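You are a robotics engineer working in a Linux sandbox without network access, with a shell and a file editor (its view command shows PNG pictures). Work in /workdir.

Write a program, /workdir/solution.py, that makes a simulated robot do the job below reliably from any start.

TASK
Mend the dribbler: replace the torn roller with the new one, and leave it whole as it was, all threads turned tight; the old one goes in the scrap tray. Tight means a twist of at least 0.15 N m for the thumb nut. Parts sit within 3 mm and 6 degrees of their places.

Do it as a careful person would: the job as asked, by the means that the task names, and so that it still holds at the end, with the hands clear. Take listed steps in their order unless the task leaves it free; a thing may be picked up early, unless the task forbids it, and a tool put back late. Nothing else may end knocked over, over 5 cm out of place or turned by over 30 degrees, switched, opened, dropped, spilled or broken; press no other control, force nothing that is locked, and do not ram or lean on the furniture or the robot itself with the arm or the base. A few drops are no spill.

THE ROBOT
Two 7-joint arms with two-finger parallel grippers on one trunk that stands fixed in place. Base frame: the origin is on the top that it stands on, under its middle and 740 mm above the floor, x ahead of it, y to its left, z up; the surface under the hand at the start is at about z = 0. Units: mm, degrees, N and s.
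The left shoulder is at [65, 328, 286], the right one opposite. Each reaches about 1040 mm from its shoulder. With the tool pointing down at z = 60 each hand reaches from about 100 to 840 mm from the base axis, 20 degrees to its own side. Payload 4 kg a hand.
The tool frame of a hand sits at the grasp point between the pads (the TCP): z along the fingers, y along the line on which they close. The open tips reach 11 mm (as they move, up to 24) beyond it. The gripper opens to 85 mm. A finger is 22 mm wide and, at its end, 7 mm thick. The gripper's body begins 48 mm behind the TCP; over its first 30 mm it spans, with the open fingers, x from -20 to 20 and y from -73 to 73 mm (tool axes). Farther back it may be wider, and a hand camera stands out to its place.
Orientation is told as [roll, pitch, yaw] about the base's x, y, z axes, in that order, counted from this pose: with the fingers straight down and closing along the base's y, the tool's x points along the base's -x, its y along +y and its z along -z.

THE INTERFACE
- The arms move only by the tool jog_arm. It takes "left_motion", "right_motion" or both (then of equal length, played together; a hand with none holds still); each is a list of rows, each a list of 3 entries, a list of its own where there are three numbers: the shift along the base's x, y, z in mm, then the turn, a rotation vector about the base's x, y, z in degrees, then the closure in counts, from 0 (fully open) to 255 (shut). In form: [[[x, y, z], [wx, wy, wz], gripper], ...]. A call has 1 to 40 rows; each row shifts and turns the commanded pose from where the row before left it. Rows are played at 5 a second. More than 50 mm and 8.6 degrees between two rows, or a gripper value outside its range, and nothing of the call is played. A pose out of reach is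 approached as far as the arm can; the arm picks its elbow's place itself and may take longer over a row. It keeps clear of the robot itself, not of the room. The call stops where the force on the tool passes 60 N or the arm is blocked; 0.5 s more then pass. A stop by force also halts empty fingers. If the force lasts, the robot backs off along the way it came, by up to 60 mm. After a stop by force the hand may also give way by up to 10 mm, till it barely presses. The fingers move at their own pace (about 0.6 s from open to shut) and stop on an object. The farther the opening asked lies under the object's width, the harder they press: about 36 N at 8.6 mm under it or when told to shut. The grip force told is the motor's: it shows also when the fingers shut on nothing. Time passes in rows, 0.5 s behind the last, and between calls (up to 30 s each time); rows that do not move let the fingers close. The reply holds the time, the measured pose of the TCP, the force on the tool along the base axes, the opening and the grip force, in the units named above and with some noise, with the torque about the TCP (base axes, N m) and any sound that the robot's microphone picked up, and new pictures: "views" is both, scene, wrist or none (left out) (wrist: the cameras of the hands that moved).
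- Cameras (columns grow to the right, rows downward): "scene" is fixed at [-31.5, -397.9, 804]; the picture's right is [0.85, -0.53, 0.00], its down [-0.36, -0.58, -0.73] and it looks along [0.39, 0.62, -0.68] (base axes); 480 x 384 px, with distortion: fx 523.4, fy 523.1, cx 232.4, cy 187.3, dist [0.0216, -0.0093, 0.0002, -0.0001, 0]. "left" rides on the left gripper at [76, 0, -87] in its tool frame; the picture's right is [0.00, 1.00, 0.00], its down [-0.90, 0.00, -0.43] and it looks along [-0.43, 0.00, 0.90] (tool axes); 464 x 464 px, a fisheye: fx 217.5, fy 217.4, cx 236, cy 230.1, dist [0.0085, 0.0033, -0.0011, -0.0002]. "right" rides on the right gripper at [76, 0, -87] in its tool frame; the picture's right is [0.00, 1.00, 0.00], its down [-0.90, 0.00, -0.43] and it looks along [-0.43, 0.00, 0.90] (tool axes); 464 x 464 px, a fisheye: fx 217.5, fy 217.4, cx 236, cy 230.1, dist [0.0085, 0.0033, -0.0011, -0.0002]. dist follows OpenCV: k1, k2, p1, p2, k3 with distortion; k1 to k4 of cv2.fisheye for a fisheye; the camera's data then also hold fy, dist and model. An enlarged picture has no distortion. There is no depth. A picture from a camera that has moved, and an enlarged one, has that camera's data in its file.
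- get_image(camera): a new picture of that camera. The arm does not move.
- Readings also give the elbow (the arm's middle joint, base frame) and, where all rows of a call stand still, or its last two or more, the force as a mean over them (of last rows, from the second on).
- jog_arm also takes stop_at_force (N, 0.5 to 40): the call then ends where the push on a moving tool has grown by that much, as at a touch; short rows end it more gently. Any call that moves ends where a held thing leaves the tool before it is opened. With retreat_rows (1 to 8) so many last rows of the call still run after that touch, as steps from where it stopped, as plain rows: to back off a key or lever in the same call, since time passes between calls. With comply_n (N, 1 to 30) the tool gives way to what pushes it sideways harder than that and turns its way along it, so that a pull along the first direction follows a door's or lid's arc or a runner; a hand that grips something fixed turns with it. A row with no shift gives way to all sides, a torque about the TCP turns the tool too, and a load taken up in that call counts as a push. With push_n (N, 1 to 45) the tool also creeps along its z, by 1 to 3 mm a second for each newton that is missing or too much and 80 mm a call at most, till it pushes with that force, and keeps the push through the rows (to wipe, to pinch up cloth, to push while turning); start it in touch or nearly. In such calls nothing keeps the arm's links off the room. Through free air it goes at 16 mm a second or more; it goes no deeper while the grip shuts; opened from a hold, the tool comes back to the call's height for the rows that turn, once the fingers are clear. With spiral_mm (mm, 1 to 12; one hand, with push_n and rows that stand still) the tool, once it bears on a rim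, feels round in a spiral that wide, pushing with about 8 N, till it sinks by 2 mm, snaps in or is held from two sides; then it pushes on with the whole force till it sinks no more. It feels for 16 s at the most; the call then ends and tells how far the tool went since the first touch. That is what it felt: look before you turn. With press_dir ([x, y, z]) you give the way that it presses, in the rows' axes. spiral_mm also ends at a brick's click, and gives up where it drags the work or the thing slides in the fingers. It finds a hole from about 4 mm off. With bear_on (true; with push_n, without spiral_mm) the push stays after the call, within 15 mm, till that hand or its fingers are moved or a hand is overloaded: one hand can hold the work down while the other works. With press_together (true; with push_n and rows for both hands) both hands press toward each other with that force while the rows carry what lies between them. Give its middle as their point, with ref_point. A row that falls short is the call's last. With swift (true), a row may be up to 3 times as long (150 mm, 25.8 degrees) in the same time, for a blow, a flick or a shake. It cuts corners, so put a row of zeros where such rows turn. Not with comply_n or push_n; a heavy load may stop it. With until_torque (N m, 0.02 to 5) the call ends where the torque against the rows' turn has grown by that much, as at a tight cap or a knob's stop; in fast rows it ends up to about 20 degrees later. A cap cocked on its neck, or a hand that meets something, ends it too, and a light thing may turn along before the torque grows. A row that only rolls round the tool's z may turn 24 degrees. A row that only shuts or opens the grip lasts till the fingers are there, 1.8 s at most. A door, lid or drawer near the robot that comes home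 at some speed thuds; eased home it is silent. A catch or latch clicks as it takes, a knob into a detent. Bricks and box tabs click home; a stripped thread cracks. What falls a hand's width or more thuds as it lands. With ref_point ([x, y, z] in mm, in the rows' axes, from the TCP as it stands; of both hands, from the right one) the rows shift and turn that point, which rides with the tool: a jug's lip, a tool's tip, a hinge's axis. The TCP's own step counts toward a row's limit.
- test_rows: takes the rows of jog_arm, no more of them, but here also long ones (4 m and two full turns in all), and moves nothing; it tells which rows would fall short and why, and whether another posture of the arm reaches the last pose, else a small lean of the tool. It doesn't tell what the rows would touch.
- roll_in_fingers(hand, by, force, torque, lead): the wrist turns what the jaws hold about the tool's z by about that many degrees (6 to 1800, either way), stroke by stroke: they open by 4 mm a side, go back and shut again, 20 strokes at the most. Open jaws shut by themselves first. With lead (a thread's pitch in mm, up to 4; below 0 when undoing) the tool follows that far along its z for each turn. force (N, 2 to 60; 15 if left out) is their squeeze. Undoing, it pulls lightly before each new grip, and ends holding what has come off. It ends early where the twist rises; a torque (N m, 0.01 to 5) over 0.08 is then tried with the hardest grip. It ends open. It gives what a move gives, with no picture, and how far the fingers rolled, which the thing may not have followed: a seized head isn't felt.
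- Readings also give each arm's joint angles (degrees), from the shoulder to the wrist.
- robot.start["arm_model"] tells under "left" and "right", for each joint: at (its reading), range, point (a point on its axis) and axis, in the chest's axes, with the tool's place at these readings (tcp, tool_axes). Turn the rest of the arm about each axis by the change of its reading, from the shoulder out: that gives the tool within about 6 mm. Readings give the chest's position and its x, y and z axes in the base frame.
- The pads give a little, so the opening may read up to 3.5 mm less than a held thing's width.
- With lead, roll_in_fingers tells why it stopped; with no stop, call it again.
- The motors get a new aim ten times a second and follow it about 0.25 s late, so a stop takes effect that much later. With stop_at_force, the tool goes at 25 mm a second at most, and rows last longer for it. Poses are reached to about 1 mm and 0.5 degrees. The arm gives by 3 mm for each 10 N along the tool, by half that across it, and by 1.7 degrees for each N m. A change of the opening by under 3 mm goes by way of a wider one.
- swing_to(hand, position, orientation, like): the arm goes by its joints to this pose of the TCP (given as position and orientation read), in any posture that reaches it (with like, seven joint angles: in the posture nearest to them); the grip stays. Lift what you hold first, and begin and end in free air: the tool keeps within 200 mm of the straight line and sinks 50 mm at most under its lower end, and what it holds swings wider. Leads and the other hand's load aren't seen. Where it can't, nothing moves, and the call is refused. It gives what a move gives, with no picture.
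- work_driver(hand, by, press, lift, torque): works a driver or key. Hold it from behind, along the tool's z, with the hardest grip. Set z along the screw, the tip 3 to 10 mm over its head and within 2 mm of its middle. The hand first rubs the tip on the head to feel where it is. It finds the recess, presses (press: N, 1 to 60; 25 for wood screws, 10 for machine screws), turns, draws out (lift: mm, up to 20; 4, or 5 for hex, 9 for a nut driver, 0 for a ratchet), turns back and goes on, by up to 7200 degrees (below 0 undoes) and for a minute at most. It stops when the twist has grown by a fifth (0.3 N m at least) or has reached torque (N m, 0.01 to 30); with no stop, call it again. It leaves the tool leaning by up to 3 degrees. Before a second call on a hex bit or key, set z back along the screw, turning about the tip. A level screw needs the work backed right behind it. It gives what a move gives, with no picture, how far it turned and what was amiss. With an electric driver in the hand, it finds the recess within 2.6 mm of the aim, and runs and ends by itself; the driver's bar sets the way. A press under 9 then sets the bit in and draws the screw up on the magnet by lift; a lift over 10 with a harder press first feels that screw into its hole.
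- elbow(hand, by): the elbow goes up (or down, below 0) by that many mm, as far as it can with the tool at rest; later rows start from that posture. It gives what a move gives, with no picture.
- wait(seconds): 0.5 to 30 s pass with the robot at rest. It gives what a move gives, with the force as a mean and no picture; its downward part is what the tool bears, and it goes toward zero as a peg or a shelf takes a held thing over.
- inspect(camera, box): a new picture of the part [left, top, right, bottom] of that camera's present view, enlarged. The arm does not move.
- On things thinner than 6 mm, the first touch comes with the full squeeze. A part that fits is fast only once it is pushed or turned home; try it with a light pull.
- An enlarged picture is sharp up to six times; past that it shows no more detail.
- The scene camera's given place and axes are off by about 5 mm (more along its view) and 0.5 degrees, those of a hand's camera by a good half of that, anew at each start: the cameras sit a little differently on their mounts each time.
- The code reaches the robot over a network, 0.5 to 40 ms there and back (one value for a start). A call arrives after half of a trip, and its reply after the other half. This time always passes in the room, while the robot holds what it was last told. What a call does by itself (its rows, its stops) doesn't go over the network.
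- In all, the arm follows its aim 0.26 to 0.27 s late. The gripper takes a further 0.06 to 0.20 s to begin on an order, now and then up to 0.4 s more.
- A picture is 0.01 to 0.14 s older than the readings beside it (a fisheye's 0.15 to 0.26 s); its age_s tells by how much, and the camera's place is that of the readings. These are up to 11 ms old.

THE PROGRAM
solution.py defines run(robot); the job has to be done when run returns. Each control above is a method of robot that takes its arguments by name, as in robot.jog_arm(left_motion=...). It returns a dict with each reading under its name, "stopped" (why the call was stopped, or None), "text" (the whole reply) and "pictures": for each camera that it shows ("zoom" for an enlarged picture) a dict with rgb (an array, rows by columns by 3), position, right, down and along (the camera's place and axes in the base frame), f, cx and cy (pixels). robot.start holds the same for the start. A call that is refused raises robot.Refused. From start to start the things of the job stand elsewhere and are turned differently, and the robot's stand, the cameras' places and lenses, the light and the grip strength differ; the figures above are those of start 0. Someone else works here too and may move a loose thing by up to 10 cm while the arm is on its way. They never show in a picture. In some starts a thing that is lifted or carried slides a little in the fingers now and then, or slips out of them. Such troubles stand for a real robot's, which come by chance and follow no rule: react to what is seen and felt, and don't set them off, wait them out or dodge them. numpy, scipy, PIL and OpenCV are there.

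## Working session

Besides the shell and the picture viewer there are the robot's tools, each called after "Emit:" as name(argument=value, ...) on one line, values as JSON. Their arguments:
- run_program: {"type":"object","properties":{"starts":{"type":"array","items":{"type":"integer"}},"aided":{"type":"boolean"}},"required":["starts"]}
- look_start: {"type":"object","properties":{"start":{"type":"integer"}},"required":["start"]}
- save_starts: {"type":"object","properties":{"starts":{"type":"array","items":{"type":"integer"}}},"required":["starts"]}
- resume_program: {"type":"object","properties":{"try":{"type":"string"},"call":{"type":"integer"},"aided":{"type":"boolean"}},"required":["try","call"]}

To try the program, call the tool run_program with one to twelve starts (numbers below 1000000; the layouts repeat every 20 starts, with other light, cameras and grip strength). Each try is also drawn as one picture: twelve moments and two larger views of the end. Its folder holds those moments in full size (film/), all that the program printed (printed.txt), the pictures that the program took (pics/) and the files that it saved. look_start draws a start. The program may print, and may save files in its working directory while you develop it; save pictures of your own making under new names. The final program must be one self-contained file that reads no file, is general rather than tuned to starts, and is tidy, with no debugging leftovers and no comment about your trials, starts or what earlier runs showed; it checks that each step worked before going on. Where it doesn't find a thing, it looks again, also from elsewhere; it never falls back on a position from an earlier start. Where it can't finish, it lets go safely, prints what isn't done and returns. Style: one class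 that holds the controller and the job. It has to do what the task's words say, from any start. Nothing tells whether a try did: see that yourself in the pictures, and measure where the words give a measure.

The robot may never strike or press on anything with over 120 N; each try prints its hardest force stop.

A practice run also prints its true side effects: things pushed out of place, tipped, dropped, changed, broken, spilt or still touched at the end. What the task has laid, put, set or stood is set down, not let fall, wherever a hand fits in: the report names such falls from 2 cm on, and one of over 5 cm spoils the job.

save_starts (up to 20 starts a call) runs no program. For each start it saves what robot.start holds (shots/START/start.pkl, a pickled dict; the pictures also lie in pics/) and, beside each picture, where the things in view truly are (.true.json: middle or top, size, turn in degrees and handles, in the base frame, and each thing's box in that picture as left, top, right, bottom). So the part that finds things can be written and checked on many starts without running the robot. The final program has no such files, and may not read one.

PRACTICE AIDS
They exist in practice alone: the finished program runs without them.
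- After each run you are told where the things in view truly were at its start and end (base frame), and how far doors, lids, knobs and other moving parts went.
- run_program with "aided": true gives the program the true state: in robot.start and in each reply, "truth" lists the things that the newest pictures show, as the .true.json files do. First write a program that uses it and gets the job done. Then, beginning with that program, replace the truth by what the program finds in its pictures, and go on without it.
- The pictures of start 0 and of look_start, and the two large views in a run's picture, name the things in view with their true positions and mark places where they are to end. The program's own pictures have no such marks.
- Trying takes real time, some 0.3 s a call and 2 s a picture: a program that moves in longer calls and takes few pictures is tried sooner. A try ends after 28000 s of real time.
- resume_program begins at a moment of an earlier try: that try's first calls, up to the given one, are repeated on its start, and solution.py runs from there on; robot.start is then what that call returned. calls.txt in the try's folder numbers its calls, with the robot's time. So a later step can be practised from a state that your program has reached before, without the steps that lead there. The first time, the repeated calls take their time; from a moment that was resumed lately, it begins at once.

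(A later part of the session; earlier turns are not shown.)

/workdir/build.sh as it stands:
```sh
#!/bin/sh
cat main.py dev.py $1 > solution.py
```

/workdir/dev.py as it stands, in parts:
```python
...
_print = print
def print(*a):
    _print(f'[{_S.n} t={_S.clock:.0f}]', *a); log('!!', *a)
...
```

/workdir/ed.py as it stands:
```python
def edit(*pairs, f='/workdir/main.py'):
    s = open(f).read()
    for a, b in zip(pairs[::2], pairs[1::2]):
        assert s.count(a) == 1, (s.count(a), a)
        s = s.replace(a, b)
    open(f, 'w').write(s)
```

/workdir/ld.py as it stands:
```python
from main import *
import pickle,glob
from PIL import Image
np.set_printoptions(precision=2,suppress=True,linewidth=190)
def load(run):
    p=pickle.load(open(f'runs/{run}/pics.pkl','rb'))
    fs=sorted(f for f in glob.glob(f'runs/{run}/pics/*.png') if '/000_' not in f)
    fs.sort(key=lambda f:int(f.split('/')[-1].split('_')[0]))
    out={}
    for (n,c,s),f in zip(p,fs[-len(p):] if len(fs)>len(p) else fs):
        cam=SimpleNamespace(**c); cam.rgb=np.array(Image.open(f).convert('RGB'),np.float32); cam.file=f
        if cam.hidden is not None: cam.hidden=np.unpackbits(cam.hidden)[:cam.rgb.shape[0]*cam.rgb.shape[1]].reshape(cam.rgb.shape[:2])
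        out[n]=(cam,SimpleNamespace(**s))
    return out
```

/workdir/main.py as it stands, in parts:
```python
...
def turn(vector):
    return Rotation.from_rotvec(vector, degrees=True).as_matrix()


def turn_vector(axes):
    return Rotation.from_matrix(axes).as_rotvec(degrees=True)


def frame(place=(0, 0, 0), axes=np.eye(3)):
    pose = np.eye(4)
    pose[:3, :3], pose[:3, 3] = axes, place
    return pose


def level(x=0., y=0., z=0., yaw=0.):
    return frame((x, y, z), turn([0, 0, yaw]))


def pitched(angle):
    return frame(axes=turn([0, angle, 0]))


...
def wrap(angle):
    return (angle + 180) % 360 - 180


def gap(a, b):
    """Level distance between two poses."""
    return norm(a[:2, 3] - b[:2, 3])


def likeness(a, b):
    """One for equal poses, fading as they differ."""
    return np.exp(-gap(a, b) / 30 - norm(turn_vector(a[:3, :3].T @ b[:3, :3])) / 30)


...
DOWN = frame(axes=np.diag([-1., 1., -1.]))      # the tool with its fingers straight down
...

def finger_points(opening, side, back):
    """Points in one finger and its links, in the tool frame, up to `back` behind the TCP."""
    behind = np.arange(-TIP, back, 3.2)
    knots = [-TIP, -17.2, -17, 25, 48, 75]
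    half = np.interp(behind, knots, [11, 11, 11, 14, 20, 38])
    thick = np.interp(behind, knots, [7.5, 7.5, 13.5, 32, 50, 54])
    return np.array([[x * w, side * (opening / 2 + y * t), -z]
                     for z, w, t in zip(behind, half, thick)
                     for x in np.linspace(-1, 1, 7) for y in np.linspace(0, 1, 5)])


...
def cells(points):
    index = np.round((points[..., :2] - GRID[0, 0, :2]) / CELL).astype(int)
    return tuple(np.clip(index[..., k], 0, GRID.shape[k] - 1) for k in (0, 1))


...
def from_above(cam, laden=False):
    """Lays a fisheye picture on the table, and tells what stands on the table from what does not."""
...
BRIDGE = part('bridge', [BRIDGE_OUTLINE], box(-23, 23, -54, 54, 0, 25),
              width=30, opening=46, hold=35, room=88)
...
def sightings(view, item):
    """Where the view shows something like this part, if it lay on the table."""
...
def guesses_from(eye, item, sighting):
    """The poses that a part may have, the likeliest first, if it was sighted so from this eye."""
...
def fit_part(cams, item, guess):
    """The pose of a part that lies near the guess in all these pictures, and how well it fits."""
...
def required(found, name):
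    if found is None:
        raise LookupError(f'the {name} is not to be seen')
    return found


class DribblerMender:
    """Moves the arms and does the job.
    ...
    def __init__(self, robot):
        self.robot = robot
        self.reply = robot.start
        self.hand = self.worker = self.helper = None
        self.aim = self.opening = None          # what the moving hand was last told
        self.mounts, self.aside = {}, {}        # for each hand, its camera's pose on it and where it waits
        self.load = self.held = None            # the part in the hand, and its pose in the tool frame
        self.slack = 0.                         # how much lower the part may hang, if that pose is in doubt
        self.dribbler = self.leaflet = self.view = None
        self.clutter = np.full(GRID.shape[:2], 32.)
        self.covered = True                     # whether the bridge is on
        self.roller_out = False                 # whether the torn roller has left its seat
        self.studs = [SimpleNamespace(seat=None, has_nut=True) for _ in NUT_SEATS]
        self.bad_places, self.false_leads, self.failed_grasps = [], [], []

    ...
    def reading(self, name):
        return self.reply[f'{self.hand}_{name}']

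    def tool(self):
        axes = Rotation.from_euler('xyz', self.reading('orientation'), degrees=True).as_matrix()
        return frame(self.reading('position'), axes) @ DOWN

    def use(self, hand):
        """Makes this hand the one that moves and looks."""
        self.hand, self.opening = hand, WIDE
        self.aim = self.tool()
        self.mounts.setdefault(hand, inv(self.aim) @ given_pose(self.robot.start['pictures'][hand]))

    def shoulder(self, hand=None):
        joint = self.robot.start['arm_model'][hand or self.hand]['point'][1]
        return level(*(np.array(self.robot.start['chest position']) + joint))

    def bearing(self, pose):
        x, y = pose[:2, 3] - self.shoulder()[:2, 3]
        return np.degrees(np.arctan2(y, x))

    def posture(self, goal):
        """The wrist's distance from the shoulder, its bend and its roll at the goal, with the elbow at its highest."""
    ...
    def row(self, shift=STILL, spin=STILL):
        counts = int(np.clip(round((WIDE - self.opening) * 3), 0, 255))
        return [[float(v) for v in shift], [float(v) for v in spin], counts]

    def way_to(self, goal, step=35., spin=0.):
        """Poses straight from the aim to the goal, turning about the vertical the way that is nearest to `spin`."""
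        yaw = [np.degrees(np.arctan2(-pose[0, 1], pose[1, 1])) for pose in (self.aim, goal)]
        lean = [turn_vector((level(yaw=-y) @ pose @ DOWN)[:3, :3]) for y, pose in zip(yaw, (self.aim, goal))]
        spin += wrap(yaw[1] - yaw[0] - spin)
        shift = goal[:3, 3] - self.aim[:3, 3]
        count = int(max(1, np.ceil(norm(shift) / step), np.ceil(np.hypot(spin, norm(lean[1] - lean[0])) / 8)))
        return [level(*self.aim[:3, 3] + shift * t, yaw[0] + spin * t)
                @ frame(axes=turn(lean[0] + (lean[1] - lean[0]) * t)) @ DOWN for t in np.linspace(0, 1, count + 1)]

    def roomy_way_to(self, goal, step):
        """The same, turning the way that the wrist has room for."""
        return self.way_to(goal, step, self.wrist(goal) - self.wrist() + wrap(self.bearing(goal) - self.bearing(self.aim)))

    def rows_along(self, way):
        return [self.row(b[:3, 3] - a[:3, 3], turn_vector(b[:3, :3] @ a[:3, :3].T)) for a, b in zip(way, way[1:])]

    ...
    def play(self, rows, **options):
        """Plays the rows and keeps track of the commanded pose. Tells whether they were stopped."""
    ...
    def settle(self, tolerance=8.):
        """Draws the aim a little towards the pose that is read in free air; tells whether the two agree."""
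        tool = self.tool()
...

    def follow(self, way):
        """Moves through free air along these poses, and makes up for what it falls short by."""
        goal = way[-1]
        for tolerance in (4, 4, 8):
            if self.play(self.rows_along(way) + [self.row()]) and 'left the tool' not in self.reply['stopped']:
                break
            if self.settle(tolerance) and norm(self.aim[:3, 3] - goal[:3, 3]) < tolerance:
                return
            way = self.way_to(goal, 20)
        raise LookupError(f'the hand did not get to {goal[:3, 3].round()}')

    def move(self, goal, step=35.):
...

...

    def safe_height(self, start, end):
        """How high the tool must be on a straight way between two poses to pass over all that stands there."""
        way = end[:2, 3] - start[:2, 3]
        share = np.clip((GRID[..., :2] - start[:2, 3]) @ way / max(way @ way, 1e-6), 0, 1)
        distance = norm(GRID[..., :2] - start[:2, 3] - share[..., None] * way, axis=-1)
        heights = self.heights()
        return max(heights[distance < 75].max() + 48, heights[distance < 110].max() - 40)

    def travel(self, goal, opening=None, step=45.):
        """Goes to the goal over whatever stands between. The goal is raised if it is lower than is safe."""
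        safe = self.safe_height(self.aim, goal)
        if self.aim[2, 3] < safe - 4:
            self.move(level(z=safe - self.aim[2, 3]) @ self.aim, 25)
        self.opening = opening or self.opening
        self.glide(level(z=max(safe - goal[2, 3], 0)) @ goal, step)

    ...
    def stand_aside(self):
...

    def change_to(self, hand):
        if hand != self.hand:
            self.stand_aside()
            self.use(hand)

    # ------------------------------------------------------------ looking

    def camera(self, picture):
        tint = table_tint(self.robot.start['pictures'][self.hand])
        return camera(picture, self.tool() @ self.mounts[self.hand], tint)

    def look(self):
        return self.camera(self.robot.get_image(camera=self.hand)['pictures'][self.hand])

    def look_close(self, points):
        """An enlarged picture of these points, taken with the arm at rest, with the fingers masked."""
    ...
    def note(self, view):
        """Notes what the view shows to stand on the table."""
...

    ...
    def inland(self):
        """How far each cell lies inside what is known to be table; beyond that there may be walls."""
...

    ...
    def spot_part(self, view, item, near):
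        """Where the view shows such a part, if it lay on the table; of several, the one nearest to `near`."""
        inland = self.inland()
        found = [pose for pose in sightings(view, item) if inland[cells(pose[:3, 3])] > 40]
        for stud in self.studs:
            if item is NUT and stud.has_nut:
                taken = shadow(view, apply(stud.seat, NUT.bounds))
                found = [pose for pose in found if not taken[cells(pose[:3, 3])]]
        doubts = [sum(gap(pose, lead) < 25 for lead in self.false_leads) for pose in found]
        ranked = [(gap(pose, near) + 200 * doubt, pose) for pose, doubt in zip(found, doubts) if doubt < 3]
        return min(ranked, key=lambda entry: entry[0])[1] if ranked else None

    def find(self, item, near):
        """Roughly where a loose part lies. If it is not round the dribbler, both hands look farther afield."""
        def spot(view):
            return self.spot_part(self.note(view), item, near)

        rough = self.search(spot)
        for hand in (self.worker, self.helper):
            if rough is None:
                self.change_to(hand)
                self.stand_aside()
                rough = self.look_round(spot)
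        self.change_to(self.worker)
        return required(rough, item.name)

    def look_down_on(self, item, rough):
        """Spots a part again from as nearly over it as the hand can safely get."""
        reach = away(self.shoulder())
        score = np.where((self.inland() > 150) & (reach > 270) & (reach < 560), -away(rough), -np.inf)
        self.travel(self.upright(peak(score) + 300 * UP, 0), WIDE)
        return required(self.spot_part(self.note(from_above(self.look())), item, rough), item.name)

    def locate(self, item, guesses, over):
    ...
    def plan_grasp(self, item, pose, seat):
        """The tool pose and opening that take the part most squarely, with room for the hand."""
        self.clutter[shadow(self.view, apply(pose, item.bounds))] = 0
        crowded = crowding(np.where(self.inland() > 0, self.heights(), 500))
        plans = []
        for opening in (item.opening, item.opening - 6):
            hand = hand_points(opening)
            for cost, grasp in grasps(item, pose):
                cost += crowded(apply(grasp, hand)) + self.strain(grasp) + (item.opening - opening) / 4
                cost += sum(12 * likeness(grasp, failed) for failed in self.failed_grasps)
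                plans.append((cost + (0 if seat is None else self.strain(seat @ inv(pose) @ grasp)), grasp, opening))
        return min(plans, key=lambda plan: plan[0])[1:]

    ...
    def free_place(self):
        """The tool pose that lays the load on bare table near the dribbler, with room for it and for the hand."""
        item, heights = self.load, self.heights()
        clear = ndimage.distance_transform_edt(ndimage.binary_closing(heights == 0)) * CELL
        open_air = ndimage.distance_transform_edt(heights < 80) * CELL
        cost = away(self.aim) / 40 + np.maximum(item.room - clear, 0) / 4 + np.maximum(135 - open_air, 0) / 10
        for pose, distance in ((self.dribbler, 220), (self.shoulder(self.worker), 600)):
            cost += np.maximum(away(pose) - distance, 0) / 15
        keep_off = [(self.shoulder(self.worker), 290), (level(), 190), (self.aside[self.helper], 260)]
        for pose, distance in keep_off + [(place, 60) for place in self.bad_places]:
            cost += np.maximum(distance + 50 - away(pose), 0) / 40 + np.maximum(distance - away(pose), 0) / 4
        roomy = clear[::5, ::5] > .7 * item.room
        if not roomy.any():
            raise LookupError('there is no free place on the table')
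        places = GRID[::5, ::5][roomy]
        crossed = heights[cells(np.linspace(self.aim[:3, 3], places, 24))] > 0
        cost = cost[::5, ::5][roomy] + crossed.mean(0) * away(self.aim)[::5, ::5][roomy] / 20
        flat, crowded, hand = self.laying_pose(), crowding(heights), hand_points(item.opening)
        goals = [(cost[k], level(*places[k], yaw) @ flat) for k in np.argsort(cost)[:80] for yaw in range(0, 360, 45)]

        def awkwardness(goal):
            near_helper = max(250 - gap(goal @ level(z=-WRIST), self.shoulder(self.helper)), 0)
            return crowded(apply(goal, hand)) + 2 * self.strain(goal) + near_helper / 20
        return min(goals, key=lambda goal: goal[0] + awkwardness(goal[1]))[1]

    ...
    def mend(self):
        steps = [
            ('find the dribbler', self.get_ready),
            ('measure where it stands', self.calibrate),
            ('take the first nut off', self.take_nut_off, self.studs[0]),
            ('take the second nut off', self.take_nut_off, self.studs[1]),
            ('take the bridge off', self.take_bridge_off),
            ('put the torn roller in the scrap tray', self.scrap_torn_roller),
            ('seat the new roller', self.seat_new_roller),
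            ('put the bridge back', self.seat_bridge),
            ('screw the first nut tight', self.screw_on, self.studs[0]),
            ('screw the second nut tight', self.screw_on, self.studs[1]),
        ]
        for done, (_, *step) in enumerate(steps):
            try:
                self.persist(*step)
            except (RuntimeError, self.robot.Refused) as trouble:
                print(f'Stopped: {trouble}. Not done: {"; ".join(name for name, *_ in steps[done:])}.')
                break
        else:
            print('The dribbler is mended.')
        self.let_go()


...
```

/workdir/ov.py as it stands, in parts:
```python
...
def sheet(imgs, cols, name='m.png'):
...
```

View /workdir/m.png

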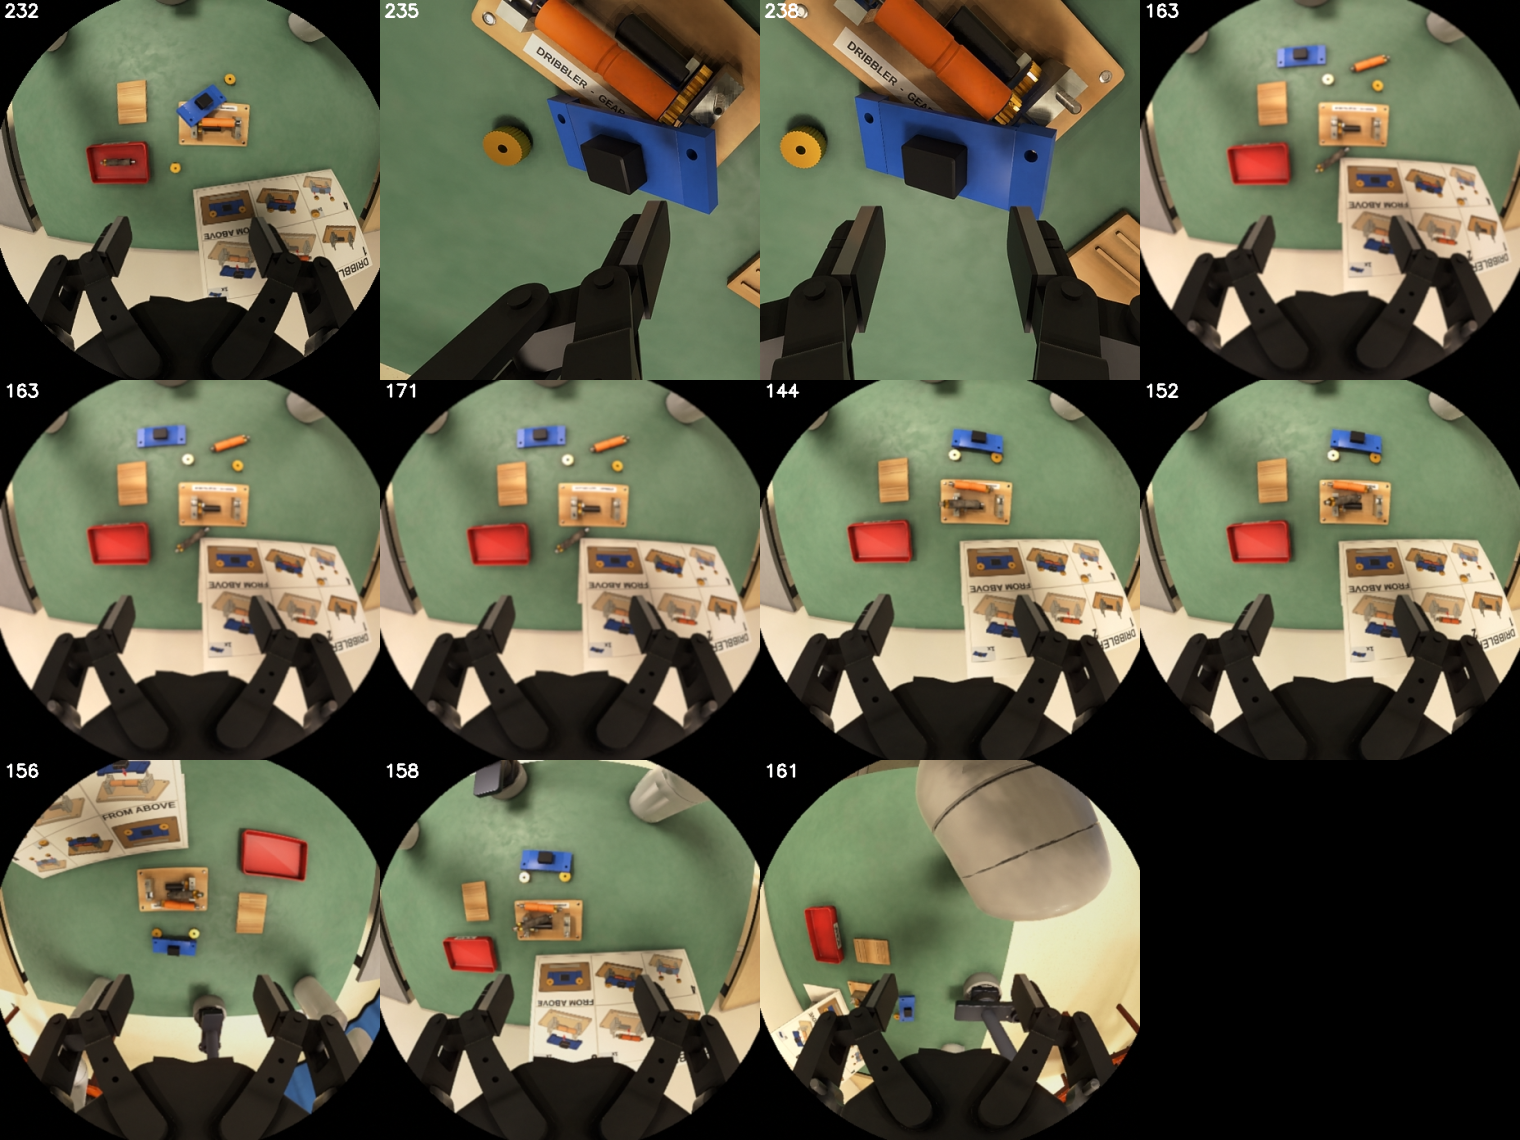

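```bash
cd /workdir && for d in runs/*/; do f=$d/log.txt; [ -f $f ] || continue; python3 - "$f" <<'E'
import sys,re
L=open(sys.argv[1]).read().split('\n')
for i,l in enumerate(L):
    if 'left the tool' in l or 'held thing' in l or ('slipped' in l and not any('INJECTED' in x for x in L[max(i-5,0):i])):
        ctx=[x for x in L[:i] if x.lstrip().startswith('> ')][-1].strip()[:50]
        n=sum(1 for x in L[:i] if x.lstrip().startswith('> carry'))
        print(sys.argv[1][5:18], 'carry#',n, ctx,'|', re.sub(r'F \[.*\] w','w',l.strip())[:190])
E
done | grep -v '>>' | head -60
```

```text
011_start10// carry# 0 > lay [462.    8.   27.5] [ 0.    0.   50.38] . | !! Trying again: the thumb nut slipped out of the fingers.
011_start10// carry# 0 > lay [372.  240.   27.5] [ 0.    0.   61.72] . | !! Trying again: the thumb nut slipped out of the fingers.
015_start5//l carry# 0 > take thumb nut [239.41  50.25   0.37] [ 0.11 -0. | #261 458 6r  [372.2, 50.7, 118.2] [0.0, 0.1, -11.9] w 0.1 j7 107.9 ez 618 stopped in row 6 (right hand): the held thing left the tool; the commanded pose is now the measured one
015_start5//l carry# 0 > take thumb nut [239.41  50.25   0.37] [ 0.11 -0. | !! Trying again: the thumb nut slipped out of the fingers.
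015_start8//l carry# 0 > take bridge [359.97  99.11  46.57] [ 0.08 -0.79  | !! Trying again: the bridge slipped out of the fingers.
015_start8//l carry# 0 > survey 40 -50 0 | #130 285 2r  [359.2, 97.8, 105.7] [0.3, -0.9, -0.1] w 0.0 j7 116.5 ez 604 stopped in row 1 (right hand): the held thing left the tool; the commanded pose is now the measured one
015_start8//l carry# 0 > bring_over [349.06  99.96  40.  ] [  0.     0.   | !! Trying again: the new roller slipped out of the fingers.
015_start9//l carry# 0 > free_place | #59 134 6r  [238.5, 30.0, 119.1] [0.1, -0.4, -8.6] w 0.1 j7 58.8 ez 576 stopped in row 6 (right hand): the held thing left the tool; the commanded pose is now the measured one
015_start9//l carry# 0 > free_place | !! Trying again: the thumb nut slipped out of the fingers.
017_start0//l carry# 2 > carry [523.97 -19.72  21.35] [ -0.36  60.   120. | #89 189 14r  [524.4, -17.1, 60.8] [0.3, 59.9, 120.4] w 0.0 j7 -108.6 ez 345 stopped in row 14 (right hand): the held thing left the tool; the commanded pose is now the measured one
017_start5//l carry# 1 > carry [250.   50.   27.5] [ 0.    0.   -8.72] | #60 134 12r  [248.8, 48.6, 64.0] [0.1, 0.1, -8.7] w 0.0 j7 56.6 ez 541 stopped in row 12 (right hand): the held thing left the tool; the commanded pose is now the measured one
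019_start16// carry# 1 > carry [460.   50.   27.5] [ 0.    0.   -8.74] | #61 137 10r  [419.0, 50.5, 100.7] [0.0, 0.3, -9.0] w 0.2 j7 84.5 ez 508 stopped in row 8 (right hand): the held thing left the tool; the commanded pose is now the measured one
019_start16// carry# 1 > carry [460.   50.   27.5] [ 0.    0.   -8.74] | !! Trying again: the thumb nut slipped out of the fingers.
019_start19// carry# 7 > take bridge [150.4  121.02   1.08] [ 0.36 -0.49  | !! Trying again: the bridge slipped out of the fingers.
019_start19// carry# 7 > survey 40 -50 0 | #240 478 4r  [149.7, 121.5, 61.0] [-0.3, 0.6, 179.7] w 0.0 j7 -71.3 ez 615 stopped in row 1 (right hand): the held thing left the tool; the commanded pose is now the measured one
020_start16// carry# 1 > carry [460.   60.   27.5] [ 0.    0.   -8.66] | #61 138 10r  [459.8, 60.1, 62.6] [-0.2, 0.0, -8.7] w 0.1 j7 88.6 ez 473 stopped in row 10 (right hand): the held thing left the tool; the commanded pose is now the measured one
020_start16// carry# 1 > carry [460.   60.   27.5] [ 0.    0.   -8.66] | !! Trying again: the thumb nut slipped out of the fingers.
020_start3//l carry# 3 > lay [149.67 120.03  34.25] [-0.05 -0.24 -0.01] | !! Trying again: the bridge slipped out of the fingers.
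020_start3//l carry# 3 > survey 40 -50 0 | #140 301 4r  [148.8, 121.9, 62.6] [0.4, -0.6, 0.0] w 0.0 j7 83.9 ez 610 stopped in row 2 (right hand): the held thing left the tool; the commanded pose is now the measured one
020_start9//l carry# 2 > carry [260.  150.   27.5] [ 0.    0.   -2.87] | #104 253 12r  [320.0, 146.4, 100.9] [-0.2, 0.3, -2.6] w 0.0 j7 83.4 ez 530 stopped in row 8 (right hand): the held thing left the tool; the commanded pose is now the measured one
020_start9//l carry# 2 > carry [260.  150.   27.5] [ 0.    0.   -2.87] | !! Trying again: the thumb nut slipped out of the fingers.
```

```bash
cd /workdir && cat > tw4.py <<'E'

def run(robot):
    m = DribblerMender(robot)
    m.hand='right'; m.opening=0; m.aim=m.tool()
    _print(robot.start['arm_model']['right'] if 'arm_model' in robot.start else 'no model')
    _print(robot.start['right_joint angles'], robot.start['left_position'], robot.start['left_joint angles'], robot.start['left_elbow'])
    goal = level(426.78, 223.78, 68, 165) @ pitched(60) @ DOWN
    import time
    for spin in (-135, 225):
        way = m.way_to(goal, 18, spin)
        rows = m.rows_along(way) + [m.row([0,0,-46])] + [m.row(-45*goal[:3,2])] + [m.row([0,0,70])]
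        t=time.time()
        r = robot.test_rows(right_motion=rows[:40])
        _print(len(rows), time.time()-t, {k:v for k,v in r.items() if k!='truth'})
    rows = [m.row([0,0,40]), m.row(spin=[0,0,90]), m.row([0,-100,0])]
    r = robot.test_rows(right_motion=rows)
    _print({k:v for k,v in r.items() if k!='truth'})
E
./build.sh tw4.py
```

```text
(no output)
```

Emit:
resume_program(try="020_start16", call=293, aided=true)

```text
start 16: the program ran to its end; ended at 534 s after 3 calls; force stops 0; side effects: none; picture: runs/021_start16/film.png
truly, at the start (base frame, mm): new roller middle [395.0, -17.0, 9.0], turned -176.0 degrees; bearing bridge middle [360.0, 100.0, 58.0], turned -90.0 degrees; thumb nut middle [372.0, 146.0, 62.0], turned -90.0 degrees; thumb nut middle [372.0, 54.0, 62.0], turned -90.0 degrees; torn roller middle [349.0, 100.0, 40.0], turned -90.0 degrees; scrap top [445.0, -135.0, 4.0], turned -90.0 degrees; scrap tray middle [445.0, -135.0, 15.0], turned -90.0 degrees; leaflet middle [621.0, 119.0, 133.0], turned -90.0 degrees; roller rest middle [300.0, -90.0, 6.0], turned -90.0 degrees
truly, at the end (base frame, mm): new roller middle [395.0, -17.0, 9.0], turned -176.0 degrees; bearing bridge middle [361.0, 99.0, 58.0], turned -90.0 degrees; thumb nut middle [498.0, 111.0, 7.0], turned -77.0 degrees; thumb nut middle [448.0, 108.0, 7.0], turned 56.0 degrees; torn roller middle [349.0, 100.0, 40.0], turned -90.0 degrees; scrap top [445.0, -135.0, 4.0], turned -90.0 degrees; leaflet middle [621.0, 119.0, 133.0], turned -90.0 degrees; scrap tray middle [445.0, -135.0, 15.0], turned -90.0 degrees; roller rest middle [300.0, -90.0, 6.0], turned -90.0 degrees
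{'at': [2.36, 21.97, -37.03, 86.2, 13.41, 76.31, 139.41], 'range': [[-175.0, 175.0], [-126.0, 126.0], [-175.0, 175.0], [2.0, 145.0], [-175.0, 175.0], [-117.0, 117.0], [-175.0, 175.0]], 'point': [[60.0, -330.0, -128.3], [60.2, -335.4, 0.0], [139.1, -338.5, 195.1], [214.0, -330.3, 391.7], [364.1, -193.7, 343.8], [442.2, -126.6, 318.7], [442.0, -126.5, 151.3]], 'axis': [[0.0, 0.0, 1.0], [-0.0412, 0.9992, 0.0], [-0.3739, -0.0154, -0.9274], [-0.5909, 0.7746, 0.2254], [-0.7381, -0.6319, 0.2366], [-0.6503, 0.7596, 0.0001], [0.0, -0.0001, 1.0]], 'slides': [False, False, False, False, False, False, False], 'tcp': [442.0, -126.4, 9.2], 'tool_axes': [[-1.0, 0.0005, 0.0], [0.0005, 1.0, 0.0001], [0.0, 0.0001, -1.0]]}
[58.8, 55.4, 7.7, 65.2, 17.3, 70.7, 58.9] [235.4, 451.5, 399.5] [-47.1, -13.9, -8.2, 101.0, -2.1, 92.6, 145.6] [-12.7, 259.3, 695.6]
23 0.8182430267333984 {'stopped': None, 'text': "right hand would fall short: row 22, 23 (row 22: the arm would meet the robot's body; short by 33.0 mm and 0.0 degrees; no clear posture reaches the last pose from here; it does with the tool turned by [7.0, -2.0, 13.0] degrees about the base axes)", 'right hand would fall short': "row 22, 23 (row 22: the arm would meet the robot's body; short by 33.0 mm and 0.0 degrees; no clear posture reaches the last pose from here; it does with the tool turned by [7.0, -2.0, 13.0] degrees about the base axes)", 'pictures': {}}
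34 0.9558813571929932 {'stopped': None, 'text': 'right hand would fall short: row 17, 18, 19, 20, 21, 22, 23, 24, 25, 26, 27, 28, 29, 30, 31, 32, 33, 34 (row 17: joint 7 at its end (1 is at the shoulder); short by 4.0 mm and 7.0 degrees; no clear posture reaches the last pose from here; it does with the tool turned by [7.0, -2.0, 13.0] degrees about the base axes)', 'right hand would fall short': 'row 17, 18, 19, 20, 21, 22, 23, 24, 25, 26, 27, 28, 29, 30, 31, 32, 33, 34 (row 17: joint 7 at its end (1 is at the shoulder); short by 4.0 mm and 7.0 degrees; no clear posture reaches the last pose from here; it does with the tool turned by [7.0, -2.0, 13.0] degrees about the base axes)', 'pictures': {}}
{'stopped': None, 'text': 'every row is in reach', 'every row is in reach': '', 'pictures': {}}
```

```bash
cd /workdir && cat > tw4.py <<'E'

def run(robot):
    m = DribblerMender(robot)
    m.hand='right'; m.opening=85; m.aim=m.tool()
    j = robot.start['right_joint angles']
    _print(j, robot.start['right_position'], robot.start['right_orientation'])
    if j[5] > 0:
        robot.inspect(camera='right', box=[170, 70, 350, 250])
        robot.inspect(camera='right', box=[205, 100, 315, 210])
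        m.move(level(360, 100, 150) @ DOWN)
        robot.inspect(camera='right', box=[130, 90, 340, 300])
        m.move(level(360, 45, 150) @ DOWN)
        robot.inspect(camera='right', box=[170, 90, 380, 300])
        return
    m.move(level(z=70) @ m.aim)
    j = m.reading('joint angles')
    like = j[:4] + [wrap(j[4] + 180), -j[5], wrap(j[6] + 180)]
    _print(j, like)
    try:
        r = robot.swing_to(hand='right', position=m.reading('position'), orientation=m.reading('orientation'), like=like)
        _print(r['text'][:900])
    except robot.Refused as e:
        _print('refused', e)
E
./build.sh tw4.py
```

```text
(no output)
```

Emit:
resume_program(try="020_start12", call=329, aided=true)

```text
start 12: the program ran to its end; ended at 687 s after 2 calls; force stops 0; side effects: none; picture: runs/022_start12/film.png
truly, at the start (base frame, mm): new roller middle [493.0, -121.0, 9.0], turned 166.0 degrees; bearing bridge middle [361.0, -134.0, 58.0], turned -45.0 degrees; thumb nut middle [337.0, -93.0, 62.0], turned -45.0 degrees; thumb nut middle [402.0, -158.0, 62.0], turned -45.0 degrees; torn roller middle [353.0, -142.0, 40.0], turned -45.0 degrees; scrap top [587.0, -240.0, 4.0], turned -45.0 degrees; leaflet middle [468.0, 117.0, 133.0], turned -44.0 degrees; roller rest middle [453.0, -311.0, 6.0], turned -45.0 degrees; scrap tray middle [587.0, -240.0, 15.0], turned -45.0 degrees
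truly, at the end (base frame, mm): new roller middle [351.0, -140.0, 45.0], turned -44.0 degrees; bearing bridge middle [350.0, -414.0, 13.0], turned -91.0 degrees; thumb nut middle [402.0, -158.0, 67.0], turned -90.0 degrees; thumb nut middle [454.0, -204.0, 7.0], turned -167.0 degrees; torn roller middle [589.0, -238.0, 13.0], turned -46.0 degrees; scrap top [587.0, -240.0, 4.0], turned -45.0 degrees; leaflet middle [468.0, 117.0, 133.0], turned -44.0 degrees; roller rest middle [453.0, -311.0, 6.0], turned -45.0 degrees; scrap tray middle [587.0, -240.0, 15.0], turned -45.0 degrees
[-0.7, 17.7, -35.2, 81.6, -169.7, -84.2, -69.3] [438.1, -158.4, 345.8] [-0.4, -0.1, -34.9]
[0.6, 17.2, -35.3, 69.3, -169.9, -96.7, -68.5] [0.6, 17.2, -35.3, 69.3, 10.099999999999994, 96.7, 111.5]
clock: 686.8
left_position: [232.4, 201.3, 399.4]
left_orientation: [-0.2, 0.0, 1.6]
left_contact_force: [-0.4, 0.5, 0.7]
left_moment: [-0.01, 0.0, 0.0]
left_gripper_width: 85.2
left_finger_force: 0.0
left_joint angles: [19.4, -13.8, -11.5, 100.8, -2.9, 92.6, 147.7]
left_elbow: [-30.4, 367.3, 694.2]
right_position: [437.3, -159.3, 415.2]
right_orientation: [-0.1, 0.0, -35.0]
right_contact_force: [-1.4, 0.8, 0.2]
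right_moment: [-0.01, -0.02, 0.0]
right_gripper_width: 85.3
right_finger_force: 0.0
right_joint angles: [0.9, 17.0, -34.5, 69.5, 9.6, 96.4, 111.9]
right_elbow: [180.4, -338.0, 686.1]
chest position: [0.1, 0.0, 285.7]
chest axes: [[1.0, 0.0, 0.0], [0.0, 1.0, 0.0], [0.0, 0.0, 1.0]]
```

Emit:
resume_program(try="020_start10", call=151, aided=true)

```text
start 10: the program ran to its end; ended at 326 s after 6 calls; force stops 0; side effects: none; picture: runs/023_start10/film.png
truly, at the start (base frame, mm): new roller middle [320.0, 86.0, 18.0], turned 84.0 degrees; bearing bridge middle [360.0, 100.0, 58.0], turned -90.0 degrees; thumb nut middle [372.0, 146.0, 62.0], turned -90.0 degrees; thumb nut middle [372.0, 54.0, 62.0], turned -90.0 degrees; torn roller middle [349.0, 100.0, 40.0], turned -90.0 degrees; scrap top [445.0, -135.0, 4.0], turned -90.0 degrees; leaflet middle [534.0, 278.0, 133.0], turned -87.0 degrees; roller rest middle [300.0, -90.0, 6.0], turned -90.0 degrees; scrap tray middle [445.0, -135.0, 15.0], turned -90.0 degrees
truly, at the end (base frame, mm): new roller middle [314.0, 87.0, 18.0], turned 82.0 degrees; bearing bridge middle [213.0, 102.0, 19.0], turned -89.0 degrees; thumb nut middle [250.0, 141.0, 7.0], turned -79.0 degrees; thumb nut middle [250.0, 49.0, 7.0], turned -84.0 degrees; torn roller middle [334.0, 15.0, 20.0], turned -45.0 degrees; scrap top [445.0, -135.0, 4.0], turned -90.0 degrees; roller rest middle [300.0, -90.0, 6.0], turned -90.0 degrees; scrap tray middle [445.0, -135.0, 15.0], turned -90.0 degrees; leaflet middle [534.0, 278.0, 133.0], turned -87.0 degrees
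[40.8, 28.3, -12.8, 65.2, 5.9, 86.8, 127.5] [400.1, 49.7, 331.5] [0.2, 0.0, -0.1]
```

```bash
cd /workdir && ls runs/023_start10/pics | tail -12; cat ov.py | head -40; python3 - <<'E'
from ov import *
import glob
fs=sorted(glob.glob('runs/023_start10/pics/*zoom*.png'))[-4:]
print(fs)
sheet([cv2.resize(np.array(Image.open(f).convert('RGB')),(560,560)) for f in fs],2)
E
```

```text
185_zoom.json
185_zoom.png
186_zoom.json
186_zoom.png
188_zoom.json
188_zoom.png
190_zoom.json
190_zoom.png
from ld import *
def overlay(cam, pose, outlines, extra=None, reach=6, scale=1):
    img=np.ascontiguousarray(cam.rgb.clip(0,255).astype(np.uint8))
    if scale!=1: img=cv2.resize(img,None,fx=scale,fy=scale,interpolation=cv2.INTER_CUBIC)
    S=lambda p: tuple(int(round(v)) for v in (np.array(p)+.5)*scale-.5)
    for o in outlines:
        px=project(cam,apply(pose,o.rim(cam,pose)))
        for a,b in zip(px,np.roll(px,-1,0)): cv2.line(img,S(a),S(b),(0,255,255),1)
        pts,n,m,_=trace(cam,pose,o,reach)
        for p in m: cv2.circle(img,S(p),1,(255,0,255),-1)
    if cam.hidden is not None:
        h=cv2.resize(cam.hidden,img.shape[1::-1],interpolation=cv2.INTER_NEAREST)
        cs=cv2.findContours(h,cv2.RETR_LIST,cv2.CHAIN_APPROX_NONE)[0]; cv2.drawContours(img,cs,-1,(255,255,0),1)
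    return img
def sheet(imgs, cols, name='m.png'):
    h=max(i.shape[0] for i in imgs); w=max(i.shape[1] for i in imgs)
    rows=(len(imgs)+cols-1)//cols
    out=np.zeros((rows*h,cols*w,3),np.uint8)
    for k,i in enumerate(imgs): out[k//cols*h:k//cols*h+i.shape[0],k%cols*w:k%cols*w+i.shape[1]]=i
    Image.fromarray(out).save(name)
['runs/023_start10/pics/185_zoom.png', 'runs/023_start10/pics/186_zoom.png', 'runs/023_start10/pics/188_zoom.png', 'runs/023_start10/pics/190_zoom.png']
```

View /workdir/m.png

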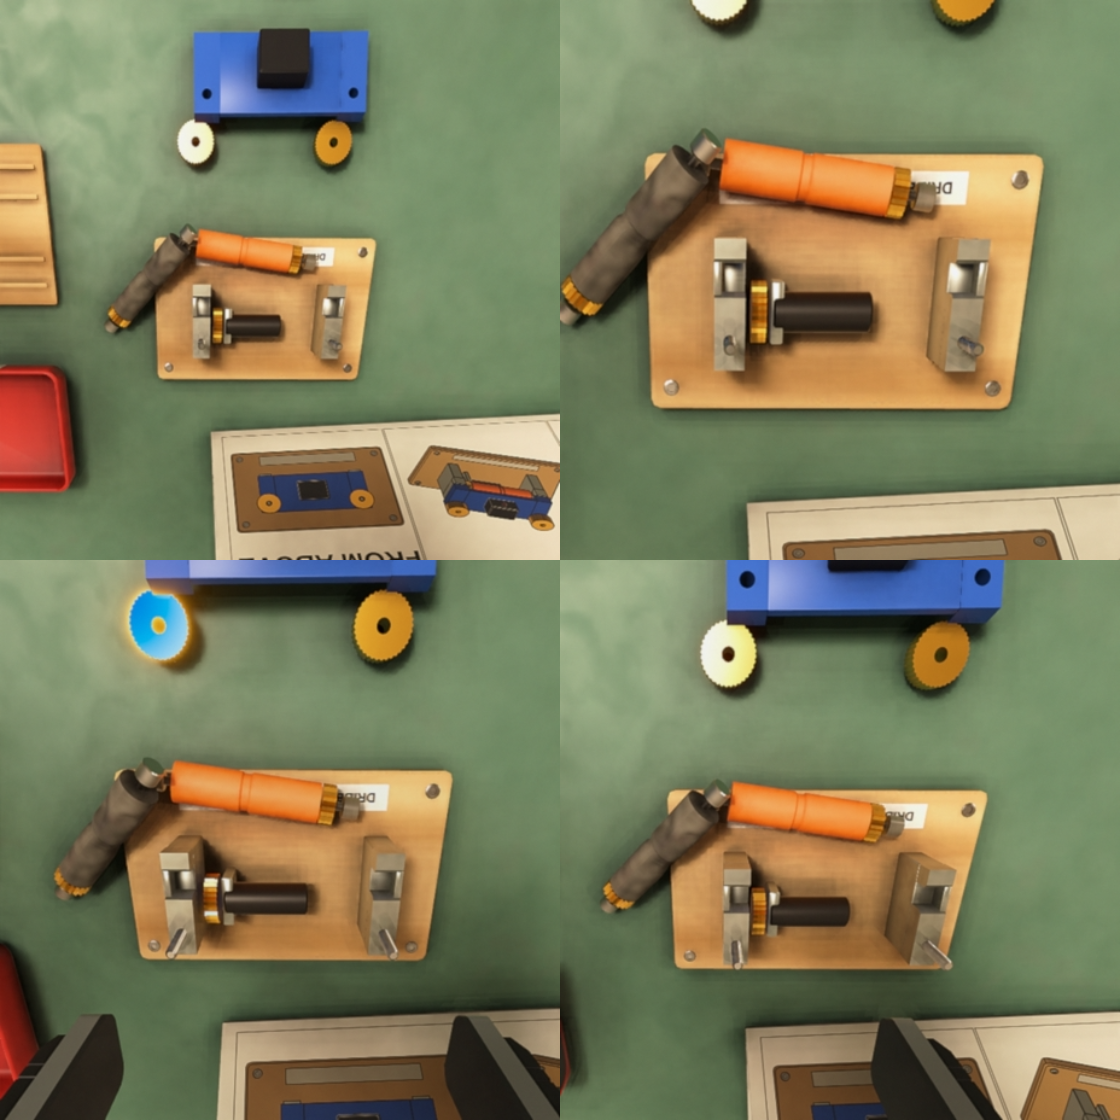

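```bash
cd /workdir && cp main.py main_v4.py && cat > e11.py <<'E'
from ed import edit
edit(
'''def finger_points(opening, side, back):''',
'''def tool_yaw(tool):
    return np.degrees(np.arctan2(-tool[0, 1], tool[1, 1]))


def righted(tool):
    """The tool pose as it is or, if it leans far, with the fingers straight down."""
    return tool if tool[2, 2] < -.8 else level(*tool[:3, 3], tool_yaw(tool)) @ DOWN


def between(start, goal, step=35., spin=0.):
    """Tool poses straight from start to goal, turning about the vertical the way that is nearest to `spin`."""
    yaw = tool_yaw(start), tool_yaw(goal)
    lean = [turn_vector((level(yaw=-y) @ pose @ DOWN)[:3, :3]) for y, pose in zip(yaw, (start, goal))]
    spin += wrap(yaw[1] - yaw[0] - spin)
    shift = goal[:3, 3] - start[:3, 3]
    count = int(max(1, np.ceil(norm(shift) / step), np.ceil(np.hypot(spin, norm(lean[1] - lean[0])) / 8)))
    return [level(*start[:3, 3] + shift * t, yaw[0] + spin * t)
            @ frame(axes=turn(lean[0] + (lean[1] - lean[0]) * t)) @ DOWN for t in np.linspace(0, 1, count + 1)]


def finger_points(opening, side, back):''',

'''    def way_to(self, goal, step=35., spin=0.):
        """Poses straight from the aim to the goal, turning about the vertical the way that is nearest to `spin`."""
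        yaw = [np.degrees(np.arctan2(-pose[0, 1], pose[1, 1])) for pose in (self.aim, goal)]
        lean = [turn_vector((level(yaw=-y) @ pose @ DOWN)[:3, :3]) for y, pose in zip(yaw, (self.aim, goal))]
        spin += wrap(yaw[1] - yaw[0] - spin)
        shift = goal[:3, 3] - self.aim[:3, 3]
        count = int(max(1, np.ceil(norm(shift) / step), np.ceil(np.hypot(spin, norm(lean[1] - lean[0])) / 8)))
        return [level(*self.aim[:3, 3] + shift * t, yaw[0] + spin * t)
                @ frame(axes=turn(lean[0] + (lean[1] - lean[0]) * t)) @ DOWN for t in np.linspace(0, 1, count + 1)]

    def roomy_way_to(self, goal, step):
        """The same, turning the way that the wrist has room for."""
        return self.way_to(goal, step, self.wrist(goal) - self.wrist() + wrap(self.bearing(goal) - self.bearing(self.aim)))
''',
'''    def way_to(self, goal, step=35.):
        return between(self.aim, goal, step)

    def roomy_way_to(self, goal, step):
        """Poses that turn the way the wrist has room for, and never while the tool leans far."""
        start, end = righted(self.aim), righted(goal)
        wrist = self.wrist() + wrap(self.posture(start).roll - self.wrist())
        way = between(start, end, step, self.wrist(end) - wrist + wrap(self.bearing(end) - self.bearing(start)))
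        return between(self.aim, start)[1:-1] + way + between(end, goal)[1:-1] + [goal] * (end is not goal)
''',
'''        return between(self.aim, start)[1:-1] + way + between(end, goal)[1:-1] + [goal] * (end is not goal)
''',
'''        if start is not self.aim:
            way = between(self.aim, start) + way[1:]
        return way if end is goal else way + between(end, goal)[1:]
''',

'''        """Moves through free air along these poses, and makes up for what it falls short by."""
        goal = way[-1]
        for tolerance in (4, 4, 8):
            if self.play(self.rows_along(way) + [self.row()]) and 'left the tool' not in self.reply['stopped']:
                break
            if self.settle(tolerance) and norm(self.aim[:3, 3] - goal[:3, 3]) < tolerance:
                return
            way = self.way_to(goal, 20)
        raise LookupError''',
'''        """Moves through free air along these poses. If it cannot get to the last, it goes back the way it came."""
        goal, rest = way[-1], way
        for tolerance in (4, 4, 8):
            if self.play(self.rows_along(rest) + [self.row()]) and 'left the tool' not in self.reply['stopped']:
                break
            if self.settle(tolerance) and norm(self.aim[:3, 3] - goal[:3, 3]) < tolerance:
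                return
            rest = self.way_to(goal, 20)
        reached = np.argmax([likeness(pose, self.aim) for pose in way])
        self.play(self.rows_along(self.way_to(way[reached]) + way[:reached][::-1]) + [self.row()])
        self.settle()
        raise LookupError''',

'''    return np.exp(-gap(a, b) / 30 - norm(turn_vector(a[:3, :3].T @ b[:3, :3])) / 30)''',
'''    return np.exp(-norm(a[:3, 3] - b[:3, 3]) / 30 - norm(turn_vector(a[:3, :3].T @ b[:3, :3])) / 30)''',

'''    def safe_height(self, start, end):''',
'''    def can_visit(self, goal):
        """Whether the arm can bring the tool down to the goal, and away again."""
        over, back = level(z=80) @ goal, goal @ level(z=-45)
        way = self.roomy_way_to(over, 45)[::3] + [over, goal, back, righted(level(z=70) @ back)]
        return 'fall short' not in self.robot.test_rows(**{f'{self.hand}_motion': self.rows_along(way)})['text']

    def choose(self, plans):
        """Of plans that each begin with a cost and a tool pose, the cheapest that the arm can carry out."""
        plans = sorted(plans, key=lambda plan: plan[0])[:200]
        costs = np.array([plan[0] for plan in plans], float)
        for _ in range(8):
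            best = plans[costs.argmin()]
            if self.can_visit(best[1]):
                return best
            costs += [30 * likeness(plan[1], best[1]) ** .5 for plan in plans]
        return plans[0]

    def safe_height(self, start, end):''',

'''            self.move(level(z=safe - self.aim[2, 3]) @ self.aim, 25)
        self.opening = opening''',
'''            self.move(righted(level(z=safe - self.aim[2, 3]) @ self.aim), 25)
        self.opening = opening''',

'''    def change_to(self, hand):
        if hand != self.hand:
            self.stand_aside()
            self.use(hand)
''',
'''    def change_to(self, hand):
        if hand != self.hand:
            self.stand_aside()
            self.use(hand)

    def unflip_wrist(self):
        """Swings the wrist back if it has come to bend the other way, which leaves it no room to roll."""
        if self.reading('joint angles')[5] * self.robot.start[f'{self.hand}_joint angles'][5] < 0:
            self.stand_aside()
            *arm, twist, bend, roll = self.reading('joint angles')
            self.reply = self.robot.swing_to(
                hand=self.hand, position=self.reading('position'), orientation=self.reading('orientation'),
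                like=[*arm, wrap(twist + 180), -bend, wrap(roll + 180)])
            self.aim = self.tool()
''',
'''                    self.change_to(self.worker)
                return step(*arguments)''',
'''                    self.change_to(self.worker)
                    self.unflip_wrist()
                return step(*arguments)''',
'''        self.hand = self.worker = self.helper = None
        self.aim = self.opening = None ''',
'''        self.hand, self.worker, self.helper = 'right', 'right', 'left'
        self.aim = self.opening = None ''',

'''        return min(plans, key=lambda plan: plan[0])[1:]''', '''        return self.choose(plans)[1:]''',
'''        return min(goals, key=lambda goal: goal[0] + awkwardness(goal[1]))[1]''',
'''        return self.choose([(cost + awkwardness(goal), goal) for cost, goal in goals])[1]''',

'''        found = [pose for pose in sightings(view, item) if inland[cells(pose[:3, 3])] > 40]
''',
'''        found = [pose for pose in sightings(view, item) if inland[cells(pose[:3, 3])] > 40
                 and min(gap(pose, self.shoulder(hand)) for hand in self.mounts) > 170]
''',
'''        return required(self.spot_part(self.note(from_above(self.look())), item, rough), item.name)
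''',
'''        again = self.spot_part(self.note(from_above(self.look())), item, rough)
        if again is None or gap(again, rough) > 130:
            raise LookupError(f'the {item.name} is not where it seemed to be')
        return again
''',
'''            except (RuntimeError, self.robot.Refused) as trouble:
                print(f'Stopped''', '''            except Exception as trouble:
                print(f'Stopped''',
)
E
python3 e11.py && python3 -c "import main" && cat > t28.py <<'E'
from ov import *
import main
D=load('020_start7')
cams=[D[235][0],D[238][0]]
eye=D[232][0].pose[:3,3]
rough=level(309.32,68.76,0,-138.81)
print([t for t in D[238][1].truth if 'bridge' in t['name']])
for g in guesses_from(eye,BRIDGE,rough):
    try:
        p,q=fit_part(cams,BRIDGE,g); print(g[:3,3],g[:3,2],'->',p[:3,3],p[:3,2],round(q,2))
    except cv2.error as e: print('ERR',g[:3,3],g[:3,2])
E
python3 t28.py
```

```text
[{'name': 'bearing bridge', 'centre': [309.0, 73.0, 38.0], 'size': [108.0, 46.0, 25.0], 'yaw': -52.0, 'tilt': 28, 'foot_top_z': [0.0, 77.0]}]
[309.32  68.76   0.  ] [0. 0. 1.] -> [313.75  70.05  28.09] [-0.38  0.27  0.88] 0.75
[309.79  68.19  14.  ] [0. 0. 1.] -> [313.8   70.04  28.17] [-0.38  0.27  0.88] 0.75
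[310.32  67.54  30.  ] [0. 0. 1.] -> [313.82  70.05  28.24] [-0.38  0.27  0.88] 0.75
[310.86  66.89  46.  ] [0. 0. 1.] -> [313.88  70.05  28.33] [-0.38  0.27  0.88] 0.75
[311.33  66.32  60.  ] [0. 0. 1.] -> [313.92  70.09  28.42] [-0.38  0.27  0.88] 0.76
[309.79  68.19  14.  ] [-0.38  0.43  0.82] -> [313.77  70.15  28.2 ] [-0.39  0.27  0.88] 0.74
[309.79  68.19  14.  ] [ 0.38 -0.43  0.82] -> [313.81  69.94  28.13] [-0.38  0.27  0.88] 0.75
[309.79  68.19  14.  ] [-0.43 -0.38  0.82] -> [313.85  70.04  28.25] [-0.38  0.27  0.88] 0.74
[309.79  68.19  14.  ] [0.43 0.38 0.82] -> [313.75  70.07  28.11] [-0.38  0.27  0.88] 0.75
[310.86  66.89  46.  ] [-0.38  0.43  0.82] -> [313.86  70.13  28.37] [-0.39  0.27  0.88] 0.75
[310.86  66.89  46.  ] [ 0.38 -0.43  0.82] -> [313.89  69.95  28.27] [-0.38  0.27  0.88] 0.75
ERR [310.86  66.89  46.  ] [-0.43 -0.38  0.82]
[310.86  66.89  46.  ] [0.43 0.38 0.82] -> [313.82  70.07  28.25] [-0.38  0.27  0.88] 0.75
```

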